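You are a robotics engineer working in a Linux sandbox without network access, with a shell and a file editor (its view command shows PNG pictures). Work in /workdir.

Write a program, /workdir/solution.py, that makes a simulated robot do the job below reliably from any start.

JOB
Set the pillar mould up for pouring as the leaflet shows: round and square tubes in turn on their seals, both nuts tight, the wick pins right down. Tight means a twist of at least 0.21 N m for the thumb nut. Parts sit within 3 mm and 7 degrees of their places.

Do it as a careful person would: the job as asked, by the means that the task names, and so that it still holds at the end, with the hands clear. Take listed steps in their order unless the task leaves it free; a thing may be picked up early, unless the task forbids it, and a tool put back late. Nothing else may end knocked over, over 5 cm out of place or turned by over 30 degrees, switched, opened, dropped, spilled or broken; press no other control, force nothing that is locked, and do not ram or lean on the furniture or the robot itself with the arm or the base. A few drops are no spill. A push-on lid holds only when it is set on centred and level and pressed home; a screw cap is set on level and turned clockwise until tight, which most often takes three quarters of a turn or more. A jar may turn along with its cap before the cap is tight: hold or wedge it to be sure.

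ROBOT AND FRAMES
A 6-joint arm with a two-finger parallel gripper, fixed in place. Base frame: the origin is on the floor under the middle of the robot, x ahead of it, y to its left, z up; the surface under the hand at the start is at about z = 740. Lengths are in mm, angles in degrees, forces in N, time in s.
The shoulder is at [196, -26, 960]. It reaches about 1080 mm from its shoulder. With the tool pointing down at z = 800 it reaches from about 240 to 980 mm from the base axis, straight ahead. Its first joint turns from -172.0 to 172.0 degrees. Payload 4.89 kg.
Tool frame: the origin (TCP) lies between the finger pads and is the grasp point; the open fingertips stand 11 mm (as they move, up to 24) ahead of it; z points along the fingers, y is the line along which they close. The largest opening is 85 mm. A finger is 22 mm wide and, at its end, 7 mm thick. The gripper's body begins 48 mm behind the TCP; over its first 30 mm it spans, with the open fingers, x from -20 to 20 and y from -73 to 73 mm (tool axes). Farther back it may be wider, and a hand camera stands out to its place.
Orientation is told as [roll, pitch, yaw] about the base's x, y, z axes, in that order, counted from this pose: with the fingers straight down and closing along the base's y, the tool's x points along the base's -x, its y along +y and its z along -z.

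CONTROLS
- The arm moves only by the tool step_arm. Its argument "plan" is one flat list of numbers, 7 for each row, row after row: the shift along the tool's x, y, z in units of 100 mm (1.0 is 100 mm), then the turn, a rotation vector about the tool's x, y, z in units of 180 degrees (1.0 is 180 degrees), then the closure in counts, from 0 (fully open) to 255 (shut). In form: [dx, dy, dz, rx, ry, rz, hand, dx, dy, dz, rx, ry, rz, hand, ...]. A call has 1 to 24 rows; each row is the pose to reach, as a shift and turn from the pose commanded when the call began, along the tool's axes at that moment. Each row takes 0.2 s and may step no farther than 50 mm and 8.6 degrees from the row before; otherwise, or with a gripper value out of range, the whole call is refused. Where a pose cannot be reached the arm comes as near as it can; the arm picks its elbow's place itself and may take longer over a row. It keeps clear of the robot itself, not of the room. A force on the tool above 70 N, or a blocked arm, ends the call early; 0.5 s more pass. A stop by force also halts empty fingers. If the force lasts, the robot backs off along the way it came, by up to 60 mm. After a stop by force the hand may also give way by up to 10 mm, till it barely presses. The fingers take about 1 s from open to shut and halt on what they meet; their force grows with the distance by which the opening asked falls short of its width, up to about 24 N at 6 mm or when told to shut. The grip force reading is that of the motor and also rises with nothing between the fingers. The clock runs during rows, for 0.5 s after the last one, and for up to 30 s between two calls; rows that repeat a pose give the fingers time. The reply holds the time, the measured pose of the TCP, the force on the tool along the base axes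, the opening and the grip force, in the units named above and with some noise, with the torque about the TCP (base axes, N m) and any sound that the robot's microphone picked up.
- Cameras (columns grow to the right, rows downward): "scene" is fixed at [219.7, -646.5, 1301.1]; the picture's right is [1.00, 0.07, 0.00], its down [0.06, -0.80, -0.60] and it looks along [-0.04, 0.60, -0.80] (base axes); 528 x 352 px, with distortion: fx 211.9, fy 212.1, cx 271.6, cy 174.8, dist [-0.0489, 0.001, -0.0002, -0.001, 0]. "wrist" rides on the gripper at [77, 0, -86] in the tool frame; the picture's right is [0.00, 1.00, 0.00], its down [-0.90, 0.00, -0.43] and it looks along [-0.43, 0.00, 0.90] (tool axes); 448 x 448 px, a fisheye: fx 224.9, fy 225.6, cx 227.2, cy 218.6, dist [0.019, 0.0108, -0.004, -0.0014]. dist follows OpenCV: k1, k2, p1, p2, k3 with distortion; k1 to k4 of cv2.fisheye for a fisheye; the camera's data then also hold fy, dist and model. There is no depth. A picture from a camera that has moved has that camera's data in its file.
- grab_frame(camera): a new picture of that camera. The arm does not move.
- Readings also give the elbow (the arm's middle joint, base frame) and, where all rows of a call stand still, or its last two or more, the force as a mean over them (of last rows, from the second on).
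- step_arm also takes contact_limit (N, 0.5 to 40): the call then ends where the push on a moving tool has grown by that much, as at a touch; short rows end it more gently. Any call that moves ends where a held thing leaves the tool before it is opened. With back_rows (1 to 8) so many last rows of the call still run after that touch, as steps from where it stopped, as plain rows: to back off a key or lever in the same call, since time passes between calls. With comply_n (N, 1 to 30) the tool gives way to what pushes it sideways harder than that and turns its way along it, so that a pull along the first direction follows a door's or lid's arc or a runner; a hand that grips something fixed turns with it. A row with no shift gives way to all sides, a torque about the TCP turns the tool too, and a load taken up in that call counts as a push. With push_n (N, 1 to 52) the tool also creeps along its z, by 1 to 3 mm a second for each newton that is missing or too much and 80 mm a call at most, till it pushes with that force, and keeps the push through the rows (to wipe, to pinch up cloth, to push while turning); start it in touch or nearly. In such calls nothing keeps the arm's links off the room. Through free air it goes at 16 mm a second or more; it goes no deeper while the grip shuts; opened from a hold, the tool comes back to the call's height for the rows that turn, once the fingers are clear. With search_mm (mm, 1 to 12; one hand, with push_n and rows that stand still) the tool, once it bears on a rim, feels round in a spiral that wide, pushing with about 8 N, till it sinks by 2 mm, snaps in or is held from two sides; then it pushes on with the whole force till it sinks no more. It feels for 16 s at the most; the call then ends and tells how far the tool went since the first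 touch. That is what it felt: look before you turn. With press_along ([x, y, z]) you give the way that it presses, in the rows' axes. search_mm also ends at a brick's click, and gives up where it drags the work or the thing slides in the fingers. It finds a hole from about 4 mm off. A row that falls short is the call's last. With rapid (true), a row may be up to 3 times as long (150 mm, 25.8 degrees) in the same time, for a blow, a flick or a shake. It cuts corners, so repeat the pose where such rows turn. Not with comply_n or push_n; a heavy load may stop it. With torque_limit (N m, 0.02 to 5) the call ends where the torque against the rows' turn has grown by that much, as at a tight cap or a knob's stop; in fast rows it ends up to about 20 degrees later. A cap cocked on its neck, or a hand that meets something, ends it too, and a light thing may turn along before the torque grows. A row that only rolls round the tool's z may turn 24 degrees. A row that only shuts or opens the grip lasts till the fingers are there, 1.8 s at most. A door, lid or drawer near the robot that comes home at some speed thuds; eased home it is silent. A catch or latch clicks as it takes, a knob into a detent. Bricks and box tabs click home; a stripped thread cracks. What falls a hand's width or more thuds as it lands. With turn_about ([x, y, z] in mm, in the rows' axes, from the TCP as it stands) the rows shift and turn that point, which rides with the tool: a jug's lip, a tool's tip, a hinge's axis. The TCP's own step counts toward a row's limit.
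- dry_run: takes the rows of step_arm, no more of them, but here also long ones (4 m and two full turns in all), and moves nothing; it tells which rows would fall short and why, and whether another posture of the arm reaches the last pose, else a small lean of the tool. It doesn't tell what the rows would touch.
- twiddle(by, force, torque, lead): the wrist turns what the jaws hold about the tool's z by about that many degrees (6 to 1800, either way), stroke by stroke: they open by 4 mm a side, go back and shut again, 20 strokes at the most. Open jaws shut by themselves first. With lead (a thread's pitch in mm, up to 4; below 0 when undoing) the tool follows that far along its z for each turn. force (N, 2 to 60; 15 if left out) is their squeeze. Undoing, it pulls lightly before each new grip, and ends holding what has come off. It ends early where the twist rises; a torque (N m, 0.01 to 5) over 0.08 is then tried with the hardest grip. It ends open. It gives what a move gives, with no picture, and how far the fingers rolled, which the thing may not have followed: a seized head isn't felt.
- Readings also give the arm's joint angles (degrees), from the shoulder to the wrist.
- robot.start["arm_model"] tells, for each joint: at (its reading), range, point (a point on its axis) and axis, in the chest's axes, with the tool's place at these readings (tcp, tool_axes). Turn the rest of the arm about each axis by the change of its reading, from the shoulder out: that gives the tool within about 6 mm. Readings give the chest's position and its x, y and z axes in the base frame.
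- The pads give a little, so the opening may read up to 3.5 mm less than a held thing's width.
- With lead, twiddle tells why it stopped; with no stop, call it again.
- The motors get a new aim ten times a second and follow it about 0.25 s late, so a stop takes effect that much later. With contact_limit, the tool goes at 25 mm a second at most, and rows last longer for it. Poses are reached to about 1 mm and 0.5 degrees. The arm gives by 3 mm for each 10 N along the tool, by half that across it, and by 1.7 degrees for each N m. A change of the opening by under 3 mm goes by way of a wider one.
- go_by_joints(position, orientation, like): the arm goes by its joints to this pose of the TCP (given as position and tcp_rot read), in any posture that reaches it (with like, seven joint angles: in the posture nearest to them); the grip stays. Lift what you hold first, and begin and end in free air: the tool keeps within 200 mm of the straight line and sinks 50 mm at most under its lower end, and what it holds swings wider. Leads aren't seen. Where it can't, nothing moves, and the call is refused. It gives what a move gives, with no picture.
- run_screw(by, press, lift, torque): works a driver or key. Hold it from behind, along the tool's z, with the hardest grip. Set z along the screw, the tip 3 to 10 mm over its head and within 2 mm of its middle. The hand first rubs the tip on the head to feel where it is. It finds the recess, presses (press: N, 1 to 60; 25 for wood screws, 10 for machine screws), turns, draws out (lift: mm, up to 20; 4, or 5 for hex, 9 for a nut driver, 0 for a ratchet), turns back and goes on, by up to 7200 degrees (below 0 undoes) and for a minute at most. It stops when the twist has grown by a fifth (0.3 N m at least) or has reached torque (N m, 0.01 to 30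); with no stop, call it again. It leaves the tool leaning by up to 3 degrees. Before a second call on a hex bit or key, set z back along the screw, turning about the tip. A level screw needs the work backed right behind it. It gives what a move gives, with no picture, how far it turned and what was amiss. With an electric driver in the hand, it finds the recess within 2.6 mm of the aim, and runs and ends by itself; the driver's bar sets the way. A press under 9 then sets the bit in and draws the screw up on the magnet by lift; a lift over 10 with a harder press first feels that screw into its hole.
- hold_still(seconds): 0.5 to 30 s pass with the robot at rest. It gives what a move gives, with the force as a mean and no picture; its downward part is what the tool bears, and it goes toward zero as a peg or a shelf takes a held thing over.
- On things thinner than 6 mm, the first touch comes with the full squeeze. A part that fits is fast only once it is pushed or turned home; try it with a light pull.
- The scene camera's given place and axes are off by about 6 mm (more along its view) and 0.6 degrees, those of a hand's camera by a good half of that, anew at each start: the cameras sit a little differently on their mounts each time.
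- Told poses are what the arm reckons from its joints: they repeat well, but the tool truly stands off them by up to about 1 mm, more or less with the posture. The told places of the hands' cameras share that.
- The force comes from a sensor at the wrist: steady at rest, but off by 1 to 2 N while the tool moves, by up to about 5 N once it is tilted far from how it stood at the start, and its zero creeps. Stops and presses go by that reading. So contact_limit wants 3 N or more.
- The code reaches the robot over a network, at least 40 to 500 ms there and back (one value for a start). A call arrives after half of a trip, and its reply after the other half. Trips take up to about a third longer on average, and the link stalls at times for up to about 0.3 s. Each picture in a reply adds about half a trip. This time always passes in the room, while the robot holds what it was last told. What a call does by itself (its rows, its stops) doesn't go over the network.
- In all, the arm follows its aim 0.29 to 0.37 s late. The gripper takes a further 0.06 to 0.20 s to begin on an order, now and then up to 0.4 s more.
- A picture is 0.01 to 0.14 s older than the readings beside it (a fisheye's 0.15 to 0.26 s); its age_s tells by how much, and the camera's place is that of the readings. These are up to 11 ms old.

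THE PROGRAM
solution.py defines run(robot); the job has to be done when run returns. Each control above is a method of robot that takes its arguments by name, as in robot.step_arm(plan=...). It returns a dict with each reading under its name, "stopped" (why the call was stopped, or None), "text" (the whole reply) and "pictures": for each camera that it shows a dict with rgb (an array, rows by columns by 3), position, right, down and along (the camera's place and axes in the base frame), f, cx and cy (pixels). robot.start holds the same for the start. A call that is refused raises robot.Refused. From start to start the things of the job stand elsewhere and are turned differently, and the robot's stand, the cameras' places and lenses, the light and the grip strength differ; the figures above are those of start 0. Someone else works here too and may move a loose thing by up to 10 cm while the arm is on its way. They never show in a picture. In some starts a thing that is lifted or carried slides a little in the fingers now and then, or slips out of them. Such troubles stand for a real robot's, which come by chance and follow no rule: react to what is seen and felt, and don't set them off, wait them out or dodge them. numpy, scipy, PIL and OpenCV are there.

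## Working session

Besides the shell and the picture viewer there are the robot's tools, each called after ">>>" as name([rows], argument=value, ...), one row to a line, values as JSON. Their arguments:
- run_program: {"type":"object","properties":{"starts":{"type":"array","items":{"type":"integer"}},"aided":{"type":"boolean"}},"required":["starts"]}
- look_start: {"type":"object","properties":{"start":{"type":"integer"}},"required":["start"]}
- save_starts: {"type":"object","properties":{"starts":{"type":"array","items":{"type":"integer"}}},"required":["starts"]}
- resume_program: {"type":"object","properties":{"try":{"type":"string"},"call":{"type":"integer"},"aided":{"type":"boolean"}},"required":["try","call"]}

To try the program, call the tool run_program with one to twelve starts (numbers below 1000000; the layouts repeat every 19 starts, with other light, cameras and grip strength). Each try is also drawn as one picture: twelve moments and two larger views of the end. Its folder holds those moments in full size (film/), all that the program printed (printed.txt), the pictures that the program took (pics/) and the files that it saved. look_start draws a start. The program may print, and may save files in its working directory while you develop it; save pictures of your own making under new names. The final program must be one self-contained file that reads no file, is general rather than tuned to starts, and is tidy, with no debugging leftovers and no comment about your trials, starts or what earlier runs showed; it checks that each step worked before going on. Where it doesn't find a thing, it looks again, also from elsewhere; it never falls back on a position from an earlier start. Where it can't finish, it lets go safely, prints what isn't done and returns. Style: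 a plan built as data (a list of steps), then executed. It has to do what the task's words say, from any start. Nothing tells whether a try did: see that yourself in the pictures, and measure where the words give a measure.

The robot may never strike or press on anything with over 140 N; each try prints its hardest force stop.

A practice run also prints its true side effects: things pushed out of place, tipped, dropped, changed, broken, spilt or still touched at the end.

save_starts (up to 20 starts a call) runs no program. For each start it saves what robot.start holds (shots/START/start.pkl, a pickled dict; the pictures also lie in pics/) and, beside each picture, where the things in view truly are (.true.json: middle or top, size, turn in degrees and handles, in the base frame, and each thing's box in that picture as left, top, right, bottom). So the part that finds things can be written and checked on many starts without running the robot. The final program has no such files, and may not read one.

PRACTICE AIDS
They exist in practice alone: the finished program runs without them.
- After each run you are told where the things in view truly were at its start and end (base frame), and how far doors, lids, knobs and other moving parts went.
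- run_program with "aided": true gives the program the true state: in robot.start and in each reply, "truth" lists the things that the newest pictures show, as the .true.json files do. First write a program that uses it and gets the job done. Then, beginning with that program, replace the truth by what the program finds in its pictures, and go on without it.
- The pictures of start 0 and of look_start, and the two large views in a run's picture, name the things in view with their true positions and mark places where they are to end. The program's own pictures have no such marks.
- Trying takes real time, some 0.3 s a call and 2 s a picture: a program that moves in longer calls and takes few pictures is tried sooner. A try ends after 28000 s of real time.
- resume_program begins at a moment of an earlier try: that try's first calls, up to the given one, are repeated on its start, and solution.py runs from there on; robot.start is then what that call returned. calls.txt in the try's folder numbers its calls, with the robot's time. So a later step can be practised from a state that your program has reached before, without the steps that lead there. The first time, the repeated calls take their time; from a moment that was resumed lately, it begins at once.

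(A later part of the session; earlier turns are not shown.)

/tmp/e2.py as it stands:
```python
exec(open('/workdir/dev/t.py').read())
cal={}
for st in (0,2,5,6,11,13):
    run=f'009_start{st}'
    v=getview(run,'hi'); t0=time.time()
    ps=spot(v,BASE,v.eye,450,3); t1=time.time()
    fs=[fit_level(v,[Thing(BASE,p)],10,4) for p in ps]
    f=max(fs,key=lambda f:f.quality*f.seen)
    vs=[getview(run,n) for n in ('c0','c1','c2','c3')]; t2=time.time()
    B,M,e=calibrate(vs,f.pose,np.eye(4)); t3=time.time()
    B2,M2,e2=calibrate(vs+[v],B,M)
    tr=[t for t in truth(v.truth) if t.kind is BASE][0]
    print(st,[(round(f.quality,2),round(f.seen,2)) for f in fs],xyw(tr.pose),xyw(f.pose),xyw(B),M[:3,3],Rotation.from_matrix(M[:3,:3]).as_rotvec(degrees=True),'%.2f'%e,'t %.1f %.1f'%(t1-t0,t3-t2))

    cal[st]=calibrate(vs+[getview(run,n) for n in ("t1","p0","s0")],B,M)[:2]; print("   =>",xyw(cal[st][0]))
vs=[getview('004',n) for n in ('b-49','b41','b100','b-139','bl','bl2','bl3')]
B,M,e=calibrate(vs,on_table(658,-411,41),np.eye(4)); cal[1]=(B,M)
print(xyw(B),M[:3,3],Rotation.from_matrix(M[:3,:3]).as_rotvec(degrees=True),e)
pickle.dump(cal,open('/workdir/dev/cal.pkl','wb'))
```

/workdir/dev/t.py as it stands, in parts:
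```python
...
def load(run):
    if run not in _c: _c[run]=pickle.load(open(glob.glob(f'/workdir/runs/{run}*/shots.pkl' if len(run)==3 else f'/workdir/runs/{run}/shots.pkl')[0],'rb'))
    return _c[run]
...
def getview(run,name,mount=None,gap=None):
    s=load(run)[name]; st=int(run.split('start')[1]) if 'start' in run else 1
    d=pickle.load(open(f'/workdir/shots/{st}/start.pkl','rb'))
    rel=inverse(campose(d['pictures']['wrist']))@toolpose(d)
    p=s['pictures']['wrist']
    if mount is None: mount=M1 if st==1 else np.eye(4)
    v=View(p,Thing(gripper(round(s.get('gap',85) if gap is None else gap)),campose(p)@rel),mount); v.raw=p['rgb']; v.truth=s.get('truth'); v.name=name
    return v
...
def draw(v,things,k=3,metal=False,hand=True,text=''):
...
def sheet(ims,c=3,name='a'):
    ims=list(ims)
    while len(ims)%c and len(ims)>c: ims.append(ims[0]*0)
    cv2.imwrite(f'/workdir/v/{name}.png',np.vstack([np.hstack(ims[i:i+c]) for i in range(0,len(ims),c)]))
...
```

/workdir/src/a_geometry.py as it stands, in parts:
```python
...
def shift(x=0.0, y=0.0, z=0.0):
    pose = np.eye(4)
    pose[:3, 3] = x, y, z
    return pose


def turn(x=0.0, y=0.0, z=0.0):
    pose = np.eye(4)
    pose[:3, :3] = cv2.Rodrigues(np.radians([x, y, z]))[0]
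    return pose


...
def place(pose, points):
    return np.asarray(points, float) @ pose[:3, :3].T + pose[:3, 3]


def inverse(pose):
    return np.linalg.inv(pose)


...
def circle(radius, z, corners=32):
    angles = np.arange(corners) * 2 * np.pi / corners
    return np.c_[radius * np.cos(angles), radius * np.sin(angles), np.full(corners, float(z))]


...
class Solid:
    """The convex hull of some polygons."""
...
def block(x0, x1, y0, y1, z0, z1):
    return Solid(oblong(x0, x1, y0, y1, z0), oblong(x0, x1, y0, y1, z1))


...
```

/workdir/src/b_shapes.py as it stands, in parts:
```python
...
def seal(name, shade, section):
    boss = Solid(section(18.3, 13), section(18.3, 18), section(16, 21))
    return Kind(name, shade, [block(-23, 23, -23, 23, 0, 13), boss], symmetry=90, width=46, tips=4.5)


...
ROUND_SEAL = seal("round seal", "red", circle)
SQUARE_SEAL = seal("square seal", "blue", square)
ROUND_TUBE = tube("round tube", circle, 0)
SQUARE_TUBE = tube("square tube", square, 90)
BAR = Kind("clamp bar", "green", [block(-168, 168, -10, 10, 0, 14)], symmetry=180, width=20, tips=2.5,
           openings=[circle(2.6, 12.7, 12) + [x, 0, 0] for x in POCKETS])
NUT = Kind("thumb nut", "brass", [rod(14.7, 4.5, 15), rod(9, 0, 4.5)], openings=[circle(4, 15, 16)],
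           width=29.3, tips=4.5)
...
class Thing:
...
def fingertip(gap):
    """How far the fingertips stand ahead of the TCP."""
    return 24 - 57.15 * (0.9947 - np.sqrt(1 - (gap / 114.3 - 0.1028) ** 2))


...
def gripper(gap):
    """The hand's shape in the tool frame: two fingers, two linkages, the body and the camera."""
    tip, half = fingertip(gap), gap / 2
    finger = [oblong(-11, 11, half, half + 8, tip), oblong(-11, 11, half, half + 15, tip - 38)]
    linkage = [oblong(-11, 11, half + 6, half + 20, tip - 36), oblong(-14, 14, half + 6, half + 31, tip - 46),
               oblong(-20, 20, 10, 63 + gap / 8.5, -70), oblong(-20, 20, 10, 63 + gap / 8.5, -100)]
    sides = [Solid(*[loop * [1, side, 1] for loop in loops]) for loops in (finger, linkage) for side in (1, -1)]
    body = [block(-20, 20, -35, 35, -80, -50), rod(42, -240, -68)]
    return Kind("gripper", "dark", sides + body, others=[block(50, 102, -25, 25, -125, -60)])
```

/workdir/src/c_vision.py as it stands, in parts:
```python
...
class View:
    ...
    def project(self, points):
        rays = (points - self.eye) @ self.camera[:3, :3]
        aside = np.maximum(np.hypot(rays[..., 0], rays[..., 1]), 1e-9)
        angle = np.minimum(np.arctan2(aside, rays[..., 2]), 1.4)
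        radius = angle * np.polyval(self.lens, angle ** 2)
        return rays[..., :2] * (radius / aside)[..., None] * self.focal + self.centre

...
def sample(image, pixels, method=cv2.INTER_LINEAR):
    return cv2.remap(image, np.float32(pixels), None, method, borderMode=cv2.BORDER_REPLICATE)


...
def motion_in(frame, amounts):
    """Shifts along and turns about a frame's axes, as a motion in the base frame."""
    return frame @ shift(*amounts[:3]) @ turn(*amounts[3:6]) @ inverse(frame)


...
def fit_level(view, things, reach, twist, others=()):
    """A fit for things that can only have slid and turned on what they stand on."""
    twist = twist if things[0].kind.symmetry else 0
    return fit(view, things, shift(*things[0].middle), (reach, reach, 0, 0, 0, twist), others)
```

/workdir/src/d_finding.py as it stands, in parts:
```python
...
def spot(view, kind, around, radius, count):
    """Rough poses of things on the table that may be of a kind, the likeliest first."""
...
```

View /workdir/v/a.png

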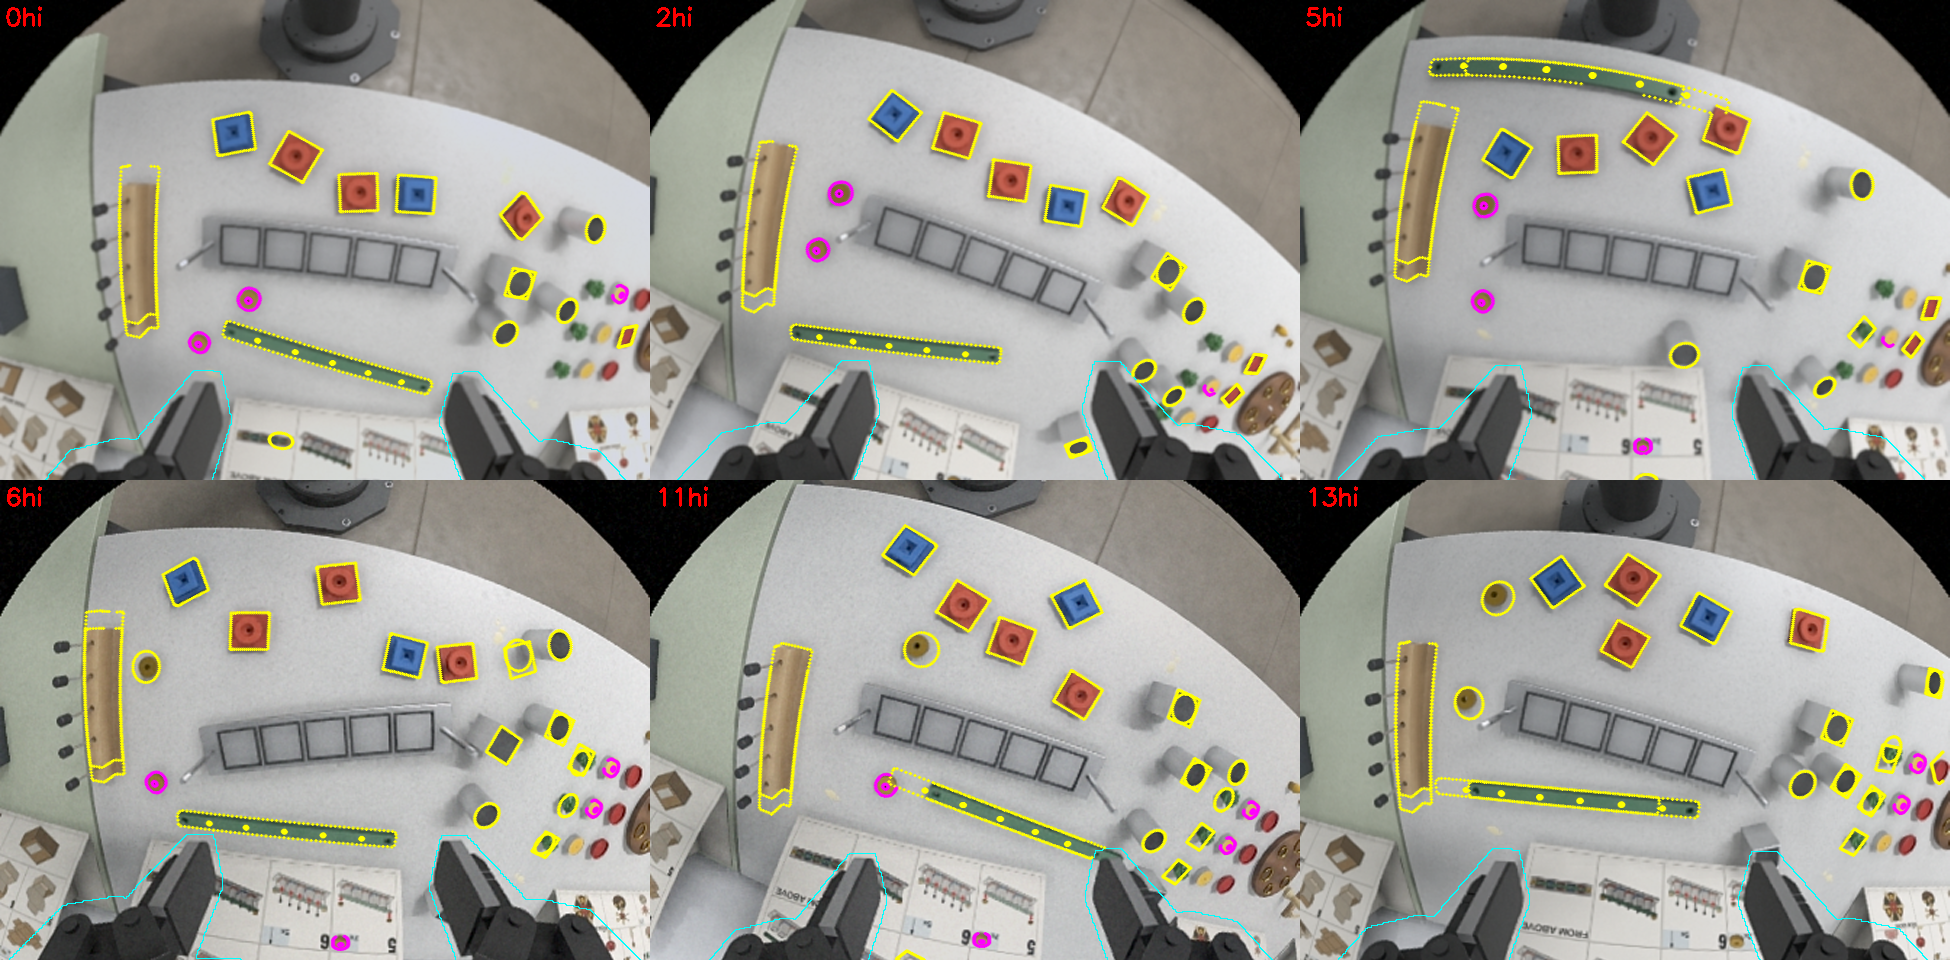

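```bash
cd /workdir && ls src && sed -i 's/cal\[st\]=(B2,M2)/cal[st]=calibrate(vs+[getview(run,n) for n in ("t1","p0","s0")],B,M)[:2]; print("   =>",xyw(cal[st][0]))/; s/^    print(.     .,xyw(B2).*$//' /tmp/e2.py && python3 /tmp/e2.py | grep '=>' ; cat > /tmp/e4.py <<'EOF'
exec(open('/workdir/dev/t.py').read())
cal=pickle.load(open('/workdir/dev/cal.pkl','rb'))
for st in (0,6,11,13):
    run=f'009_start{st}'; B,M=cal[st]
    for n in ('hi',):
        v=getview(run,n,M)
        for k in (NUT,RACK):
          for p in spot(v,k,v.eye,480,7 if k is NUT else 1):
            f=fit_level(v,[Thing(k,p)],7,4)
            c=np.median(sample(v.rgb,v.project(place(f.pose,PATTERNS[k].strong+[0,0,k.height]))[None])[0],axis=0)
            print(st,n,k.name,np.int32(place(inverse(B),f.pose[:3,3])[:2]),'%.2f'%f.quality,c,sample(v.rgb,v.project(place(f.pose,[[0,0,15]]))[None])[0,0])
EOF
python3 /tmp/e4.py
```

```text
a_geometry.py
b_shapes.py
c_vision.py
d_finding.py
   => [ 481.78 -386.39    0.     44.54]
   => [ 721.91 -308.82    0.     45.92]
   => [ 536.69 -329.9     0.     48.44]
   => [ 634.19 -437.66    0.     60.74]
   => [ 749.69 -344.04    0.     48.47]
   => [ 491.49 -365.62    0.     37.3 ]
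0 hi thumb nut [521  18] 0.75 [1.04 0.9  0.42] [1.05 0.9  0.43]
0 hi thumb nut [-182 -156] 0.79 [0.7  0.57 0.29] [0.37 0.25 0.  ]
0 hi thumb nut [-103  -75] 0.82 [0.68 0.55 0.27] [0.33 0.23 0.01]
0 hi pin rack [-274  -31] 0.97 [0.77 0.64 0.47] [0.76 0.63 0.46]
6 hi thumb nut [497 -76] 0.81 [1.15 0.93 0.39] [1.12 0.9  0.36]
6 hi thumb nut [ 475 -155] 0.93 [1.14 0.91 0.39] [0.97 0.76 0.24]
6 hi thumb nut [-261  -35] 0.95 [0.63 0.51 0.22] [0.22 0.13 0.  ]
6 hi thumb nut [-228  130] 0.97 [0.47 0.37 0.14] [0.22 0.15 0.  ]
6 hi thumb nut [ -12 -395] 0.96 [0.72 0.59 0.32] [0.51 0.37 0.12]
6 hi pin rack [-318   96] 0.98 [0.76 0.62 0.44] [0.75 0.61 0.44]
11 hi thumb nut [510  46] 0.89 [1.02 0.84 0.4 ] [0.96 0.78 0.33]
11 hi thumb nut [504 -34] 0.85 [1.03 0.86 0.4 ] [0.98 0.81 0.38]
11 hi thumb nut [-111  -98] 0.94 [0.73 0.6  0.26] [0.21 0.12 0.  ]
11 hi thumb nut [-113   97] 0.96 [0.58 0.45 0.17] [0.09 0.05 0.  ]
11 hi thumb nut [ 115 -368] 0.92 [0.76 0.64 0.39] [0.56 0.42 0.17]
11 hi pin rack [-287  -47] 0.97 [0.79 0.65 0.48] [0.83 0.68 0.51]
13 hi thumb nut [501  44] 0.92 [1.09 0.89 0.39] [1.04 0.83 0.32]
13 hi thumb nut [490 124] 0.91 [1.11 0.9  0.39] [0.93 0.72 0.23]
13 hi thumb nut [-215  138] 0.95 [0.48 0.38 0.14] [0.2  0.14 0.  ]
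13 hi thumb nut [-229   -2] 0.95 [0.51 0.41 0.16] [0.21 0.15 0.  ]
13 hi pin rack [-310  -61] 0.74 [0.74 0.6  0.44] [0.71 0.59 0.43]
```

```bash
cd /workdir && python3 - <<'EOF'
s=open('src/b_shapes.py').read()
s=s.replace("body = [block(-20, 20, -35, 35, -80, -50), rod(42, -240, -68)]","body = [block(-20, 20, -35, 35, -80, -48), Solid(circle(32, -78), circle(42, -115), circle(42, -240))]")
s=s.replace("symmetry=90, width=46, tips=4.5","symmetry=90, width=46, tips=6")
open('src/b_shapes.py','w').write(s)
EOF
sed -n '/^def run/,$p' runs/008_start1/solution.py | cut -c1-260; cat > /tmp/e5.py <<'EOF'
exec(open('/workdir/dev/t.py').read())
ims=[]; rng=np.random.default_rng(0)
for run,n,k in [('005','s0b',ROUND_SEAL),('005','s0c',ROUND_SEAL),('005','s1c',SQUARE_SEAL),('006','s2c',ROUND_SEAL),('006','s3c',SQUARE_SEAL),('005','t0b',ROUND_TUBE),('005','t0c',ROUND_TUBE),('005','t1b',SQUARE_TUBE),('005','t1c',SQUARE_TUBE),('006','t2c',ROUND_TUBE),('006','t3c',SQUARE_TUBE),('006','t4c',ROUND_TUBE),('007','b1',BAR),('007','b2',BAR),('007','n1',NUT),('007','n2',NUT)]:
    v=getview(run,n); tool=v.hand.pose
    tips={ROUND_SEAL:4.5,SQUARE_SEAL:4.5,BAR:2,NUT:4}.get(k,45)
    H=shift(0,0,fingertip(k.width)+tips)@turn(y=180); fr=tool@shift(z=fingertip(k.width)-8)
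    out=[]
    for d in ([0]*6,[3,0,-6,0,6,0],[-4,0,-3,0,-9,0]):
        t0=time.time(); f=fit(v,[Thing(k,motion_in(fr,d)@tool@H)],fr,(7,0,10,0,14,0),metal=True)
        g=fit(v,[Thing(k,f.pose)],fr,(1,1,1,0,2,1 if k.symmetry else 0),metal=True)
        D=inverse(tool)@g.pose; out.append((D[:3,3]-H[:3,3],Rotation.from_matrix((D@inverse(H))[:3,:3]).as_rotvec(degrees=True)[1:],round(float(g.quality),2)))
        if not any(d): ims.append(draw(v,[Thing(k,g.pose)],3,metal=True,hand=False,text=n)[540:1020,440:900])
    print(n,*out[0],'|',*out[1],'|',*out[2],'seen %.2f'%g.seen)
sheet(ims,4)
EOF
python3 /tmp/e5.py
```

```text
def run(robot):
    t0=time.time()
    a=Arm2(robot); a.hand=130
    a.sync([793,-442,800],-137)
    a.go([793.6,-442.6,740+24+2],-137)
    a.grip(0)
    a.go(a.cp+135*Z)
    H=B+(26+120+4)*Z
    a.go(H+10*Z,by-180)
    a.go(H); a.go(H-40*Z,step=3,contact_limit=8); a.say('seat'); a.grip(40); a.go(a.cp+40*Z)
    def roll(deg,dz=0,step=24,**kw):
        n=int(np.ceil(abs(deg)/step)); y0=a.yaw
        a.last=robot.step_arm(plan=[x for k in range(1,n+1) for x in [0,0,dz*k/n/100,0,0,deg*k/n/180,a.hand]],**kw)
        if a.last['stopped']: f=(y0-a.yaw)/deg
        else: f=1
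        a.cR=a.cR@Rot.from_rotvec([0,0,deg*f],degrees=True).as_matrix(); a.cp=a.cp-dz*f*Z
    for ni,(xy,s) in enumerate((([475.6,-372.4],-1),([588,-653],1))):
        a.go([*xy,900],-139,hand=110); a.go([*xy,740+23.6+4],-139); a.grip(0); a.say('grip'); a.go(a.cp+140*Z)
        H=B+s*156*u+(27.6+120+4)*Z
        a.go(H+15*Z,-200); a.go(H,hold=1); a.say('hover'); a.shot(f'n{ni}a')
        a.go(a.cp-18*Z,step=2,contact_limit=6); a.say('  down'); a.extra(); a.shot(f'n{ni}b')
        a.grip(38); a.say('open');  a.shot(f'n{ni}c')
        for k in range(12):
            a.grip(26.5); a.say('shut')
            try: roll(312,1.08,torque_limit=.1)
            except robot.Refused as e:
                print(e); a.go(a.cp-.5*Z); roll(312,0,torque_limit=.1); a.say('rolled'); st=a.last['stopped']
                if not st: a.go(a.cp-.5*Z)
            else: st=a.last['stopped']
            a.say(f'stroke {k}'); a.extra()
            if st: break
            a.grip(38); roll(-312); a.shot(f'n{ni}s{k}')
            print([t['centre']+[t['yaw']] for t in a.shots[f'n{ni}s{k}']['truth'] if t['name']=='thumb nut'])
        a.grip(38); roll(a.yaw+139); a.still(); a.say('free'); a.shot(f'n{ni}t')
        print([t['centre']+[t['yaw']] for t in a.shots[f'n{ni}t']['truth'] if t['name']=='thumb nut'])
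        if ni==0:
            a.grip(0); a.say('shut')
            for k in range(14):
                roll(4,step=2); a.say('slow')
                if abs(a.last['ft_torque'][2])>.32: break
            a.still(); a.say('still'); a.grip(45)
        else:
            a.last=robot.twiddle(by=120,lead=1.25,torque=0.3); a.say('tw'); a.extra(); a.cp=a.p; a.cR=a.R
        a.go(a.cp+40*Z); a.shot(f'n{ni}e')
        print([t['centre']+[t['yaw']] for t in a.shots[f'n{ni}e']['truth'] if t['name']=='thumb nut'])
        print(time.time()-t0)
    for i,xy in ((-2,[397,-591]),(-1,[427,-622])):
        a.go([*xy,930],-49,hand=cnt(35)); a.go([*xy,852+24-16],-49); a.shot(f'p{i}a'); a.grip(0); a.say('grip'); a.go(a.cp+125*Z,step=25); a.say('lift'); a.shot(f'p{i}b')
        H=B+58*i*u+(106+114+4)*Z
        a.go(H+20*Z,-49); a.go(H,hold=1); a.say('hover'); a.shot(f'p{i}c')
        a.go(H-20*Z,step=3,contact_limit=5); a.say('in')
        if not a.last['stopped']:
            a.go(H-110*Z,step=5,contact_limit=5); a.say('down'); a.extra(); a.shot(f'p{i}d')
        a.grip(35); a.go(a.cp+40*Z); a.shot(f'p{i}e')
        print([t['centre']+t['foot_top_z'] for t in a.shots[f'p{i}e']['truth'] if t['name']=='wick pin'])
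        a.grip(0); a.go(a.cp-40*Z,step=4,contact_limit=8); a.say('press'); a.go(a.cp+60*Z)
s0b [-0.25  0.51  1.4 ] [ 0.17 -0.61] 0.99 | [-0.17  0.53  1.3 ] [ 0.34 -0.58] 0.99 | [-0.23  0.5   1.37] [ 0.2 -0.6] 0.99 seen 0.62
s0c [ 0.82  0.6  -0.05] [ 0.23 -0.38] 0.93 | [ 0.84  0.61 -0.04] [ 0.35 -0.38] 0.92 | [ 0.8   0.59 -0.02] [ 0.23 -0.35] 0.92 seen 0.62
s1c [-1.14  0.5   0.06] [-1.16 -0.1 ] 0.91 | [-1.07  0.52 -0.02] [-0.92 -0.11] 0.91 | [-1.06  0.5  -0.03] [-0.91 -0.07] 0.91 seen 0.55
s2c [-0.08  0.68  0.23] [-1.65 -0.42] 0.94 | [ 0.22  0.66 -0.22] [-0.88 -0.48] 0.94 | [-0.17  0.65  0.34] [-1.81 -0.44] 0.94 seen 0.63
s3c [-0.62  0.64 -1.22] [1.62 0.02] 0.97 | [-0.57  0.64 -1.25] [1.84 0.05] 0.96 | [-0.57  0.62 -1.23] [1.81 0.05] 0.96 seen 0.63
t0b [-0.08  0.53 -1.12] [-1.11  0.  ] 0.89 | [-0.08  0.53 -1.15] [-1.14  0.  ] 0.89 | [-0.08  0.53 -1.08] [-1.11  0.  ] 0.89 seen 0.69
t0c [ 0.35  0.53 -0.68] [0.85 0.  ] 0.9 | [ 0.35  0.53 -0.69] [0.87 0.  ] 0.9 | [ 0.36  0.52 -0.69] [0.88 0.  ] 0.9 seen 0.69
t1b [-0.07  0.4  -2.01] [-1.72 -0.39] 0.77 | [-0.1   0.4  -1.98] [-1.72 -0.37] 0.78 | [-0.8   0.65  1.37] [-0.77 -0.43] 0.84 seen 0.67
t1c [ 0.44  0.61 -0.31] [ 1.01 -0.2 ] 0.9 | [ 0.46  0.63 -0.33] [ 1.02 -0.29] 0.9 | [ 0.45  0.64 -0.32] [ 1.02 -0.29] 0.9 seen 0.66
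t2c [-0.25  0.51 -0.94] [0.16 0.  ] 0.91 | [-0.23  0.5  -0.95] [0.18 0.  ] 0.91 | [-0.25  0.5  -0.93] [0.16 0.  ] 0.91 seen 0.66
t3c [-1.3   0.72  0.02] [-1.26 -0.03] 0.82 | [0.81 0.69 0.08] [ 1.58 -0.2 ] 0.84 | [0.72 0.69 0.19] [ 1.58 -0.13] 0.84 seen 0.66
t4c [-0.76  0.5  -0.32] [ 0.46 -0.  ] 0.9 | [-0.77  0.5  -0.31] [ 0.45 -0.  ] 0.91 | [-0.78  0.5  -0.3 ] [ 0.45 -0.  ] 0.91 seen 0.69
b1 [-1.01  0.47  2.64] [1.39 0.13] 0.66 | [0.35 0.53 0.57] [0.17 0.08] 0.78 | [-2.43  0.32  4.72] [2.53 0.2 ] 0.66 seen 0.53
b2 [0.28 0.59 0.52] [0.39 0.06] 0.89 | [ 1.33  0.72 -1.6 ] [-2.3  -0.05] 0.86 | [0.3  0.57 0.46] [0.32 0.08] 0.9 seen 0.45
n1 [-3.32  0.57  2.41] [-1.09  0.  ] 0.87 | [-3.39  0.56  2.49] [-1.21  0.  ] 0.87 | [-3.51  0.57  2.58] [-1.35  0.  ] 0.87 seen 0.64
n2 [-2.53  0.45  1.78] [0.38 0.  ] 0.93 | [-2.27  0.48  1.53] [0.67 0.  ] 0.93 | [-2.57  0.46  1.82] [0.33 0.  ] 0.93 seen 0.63
```

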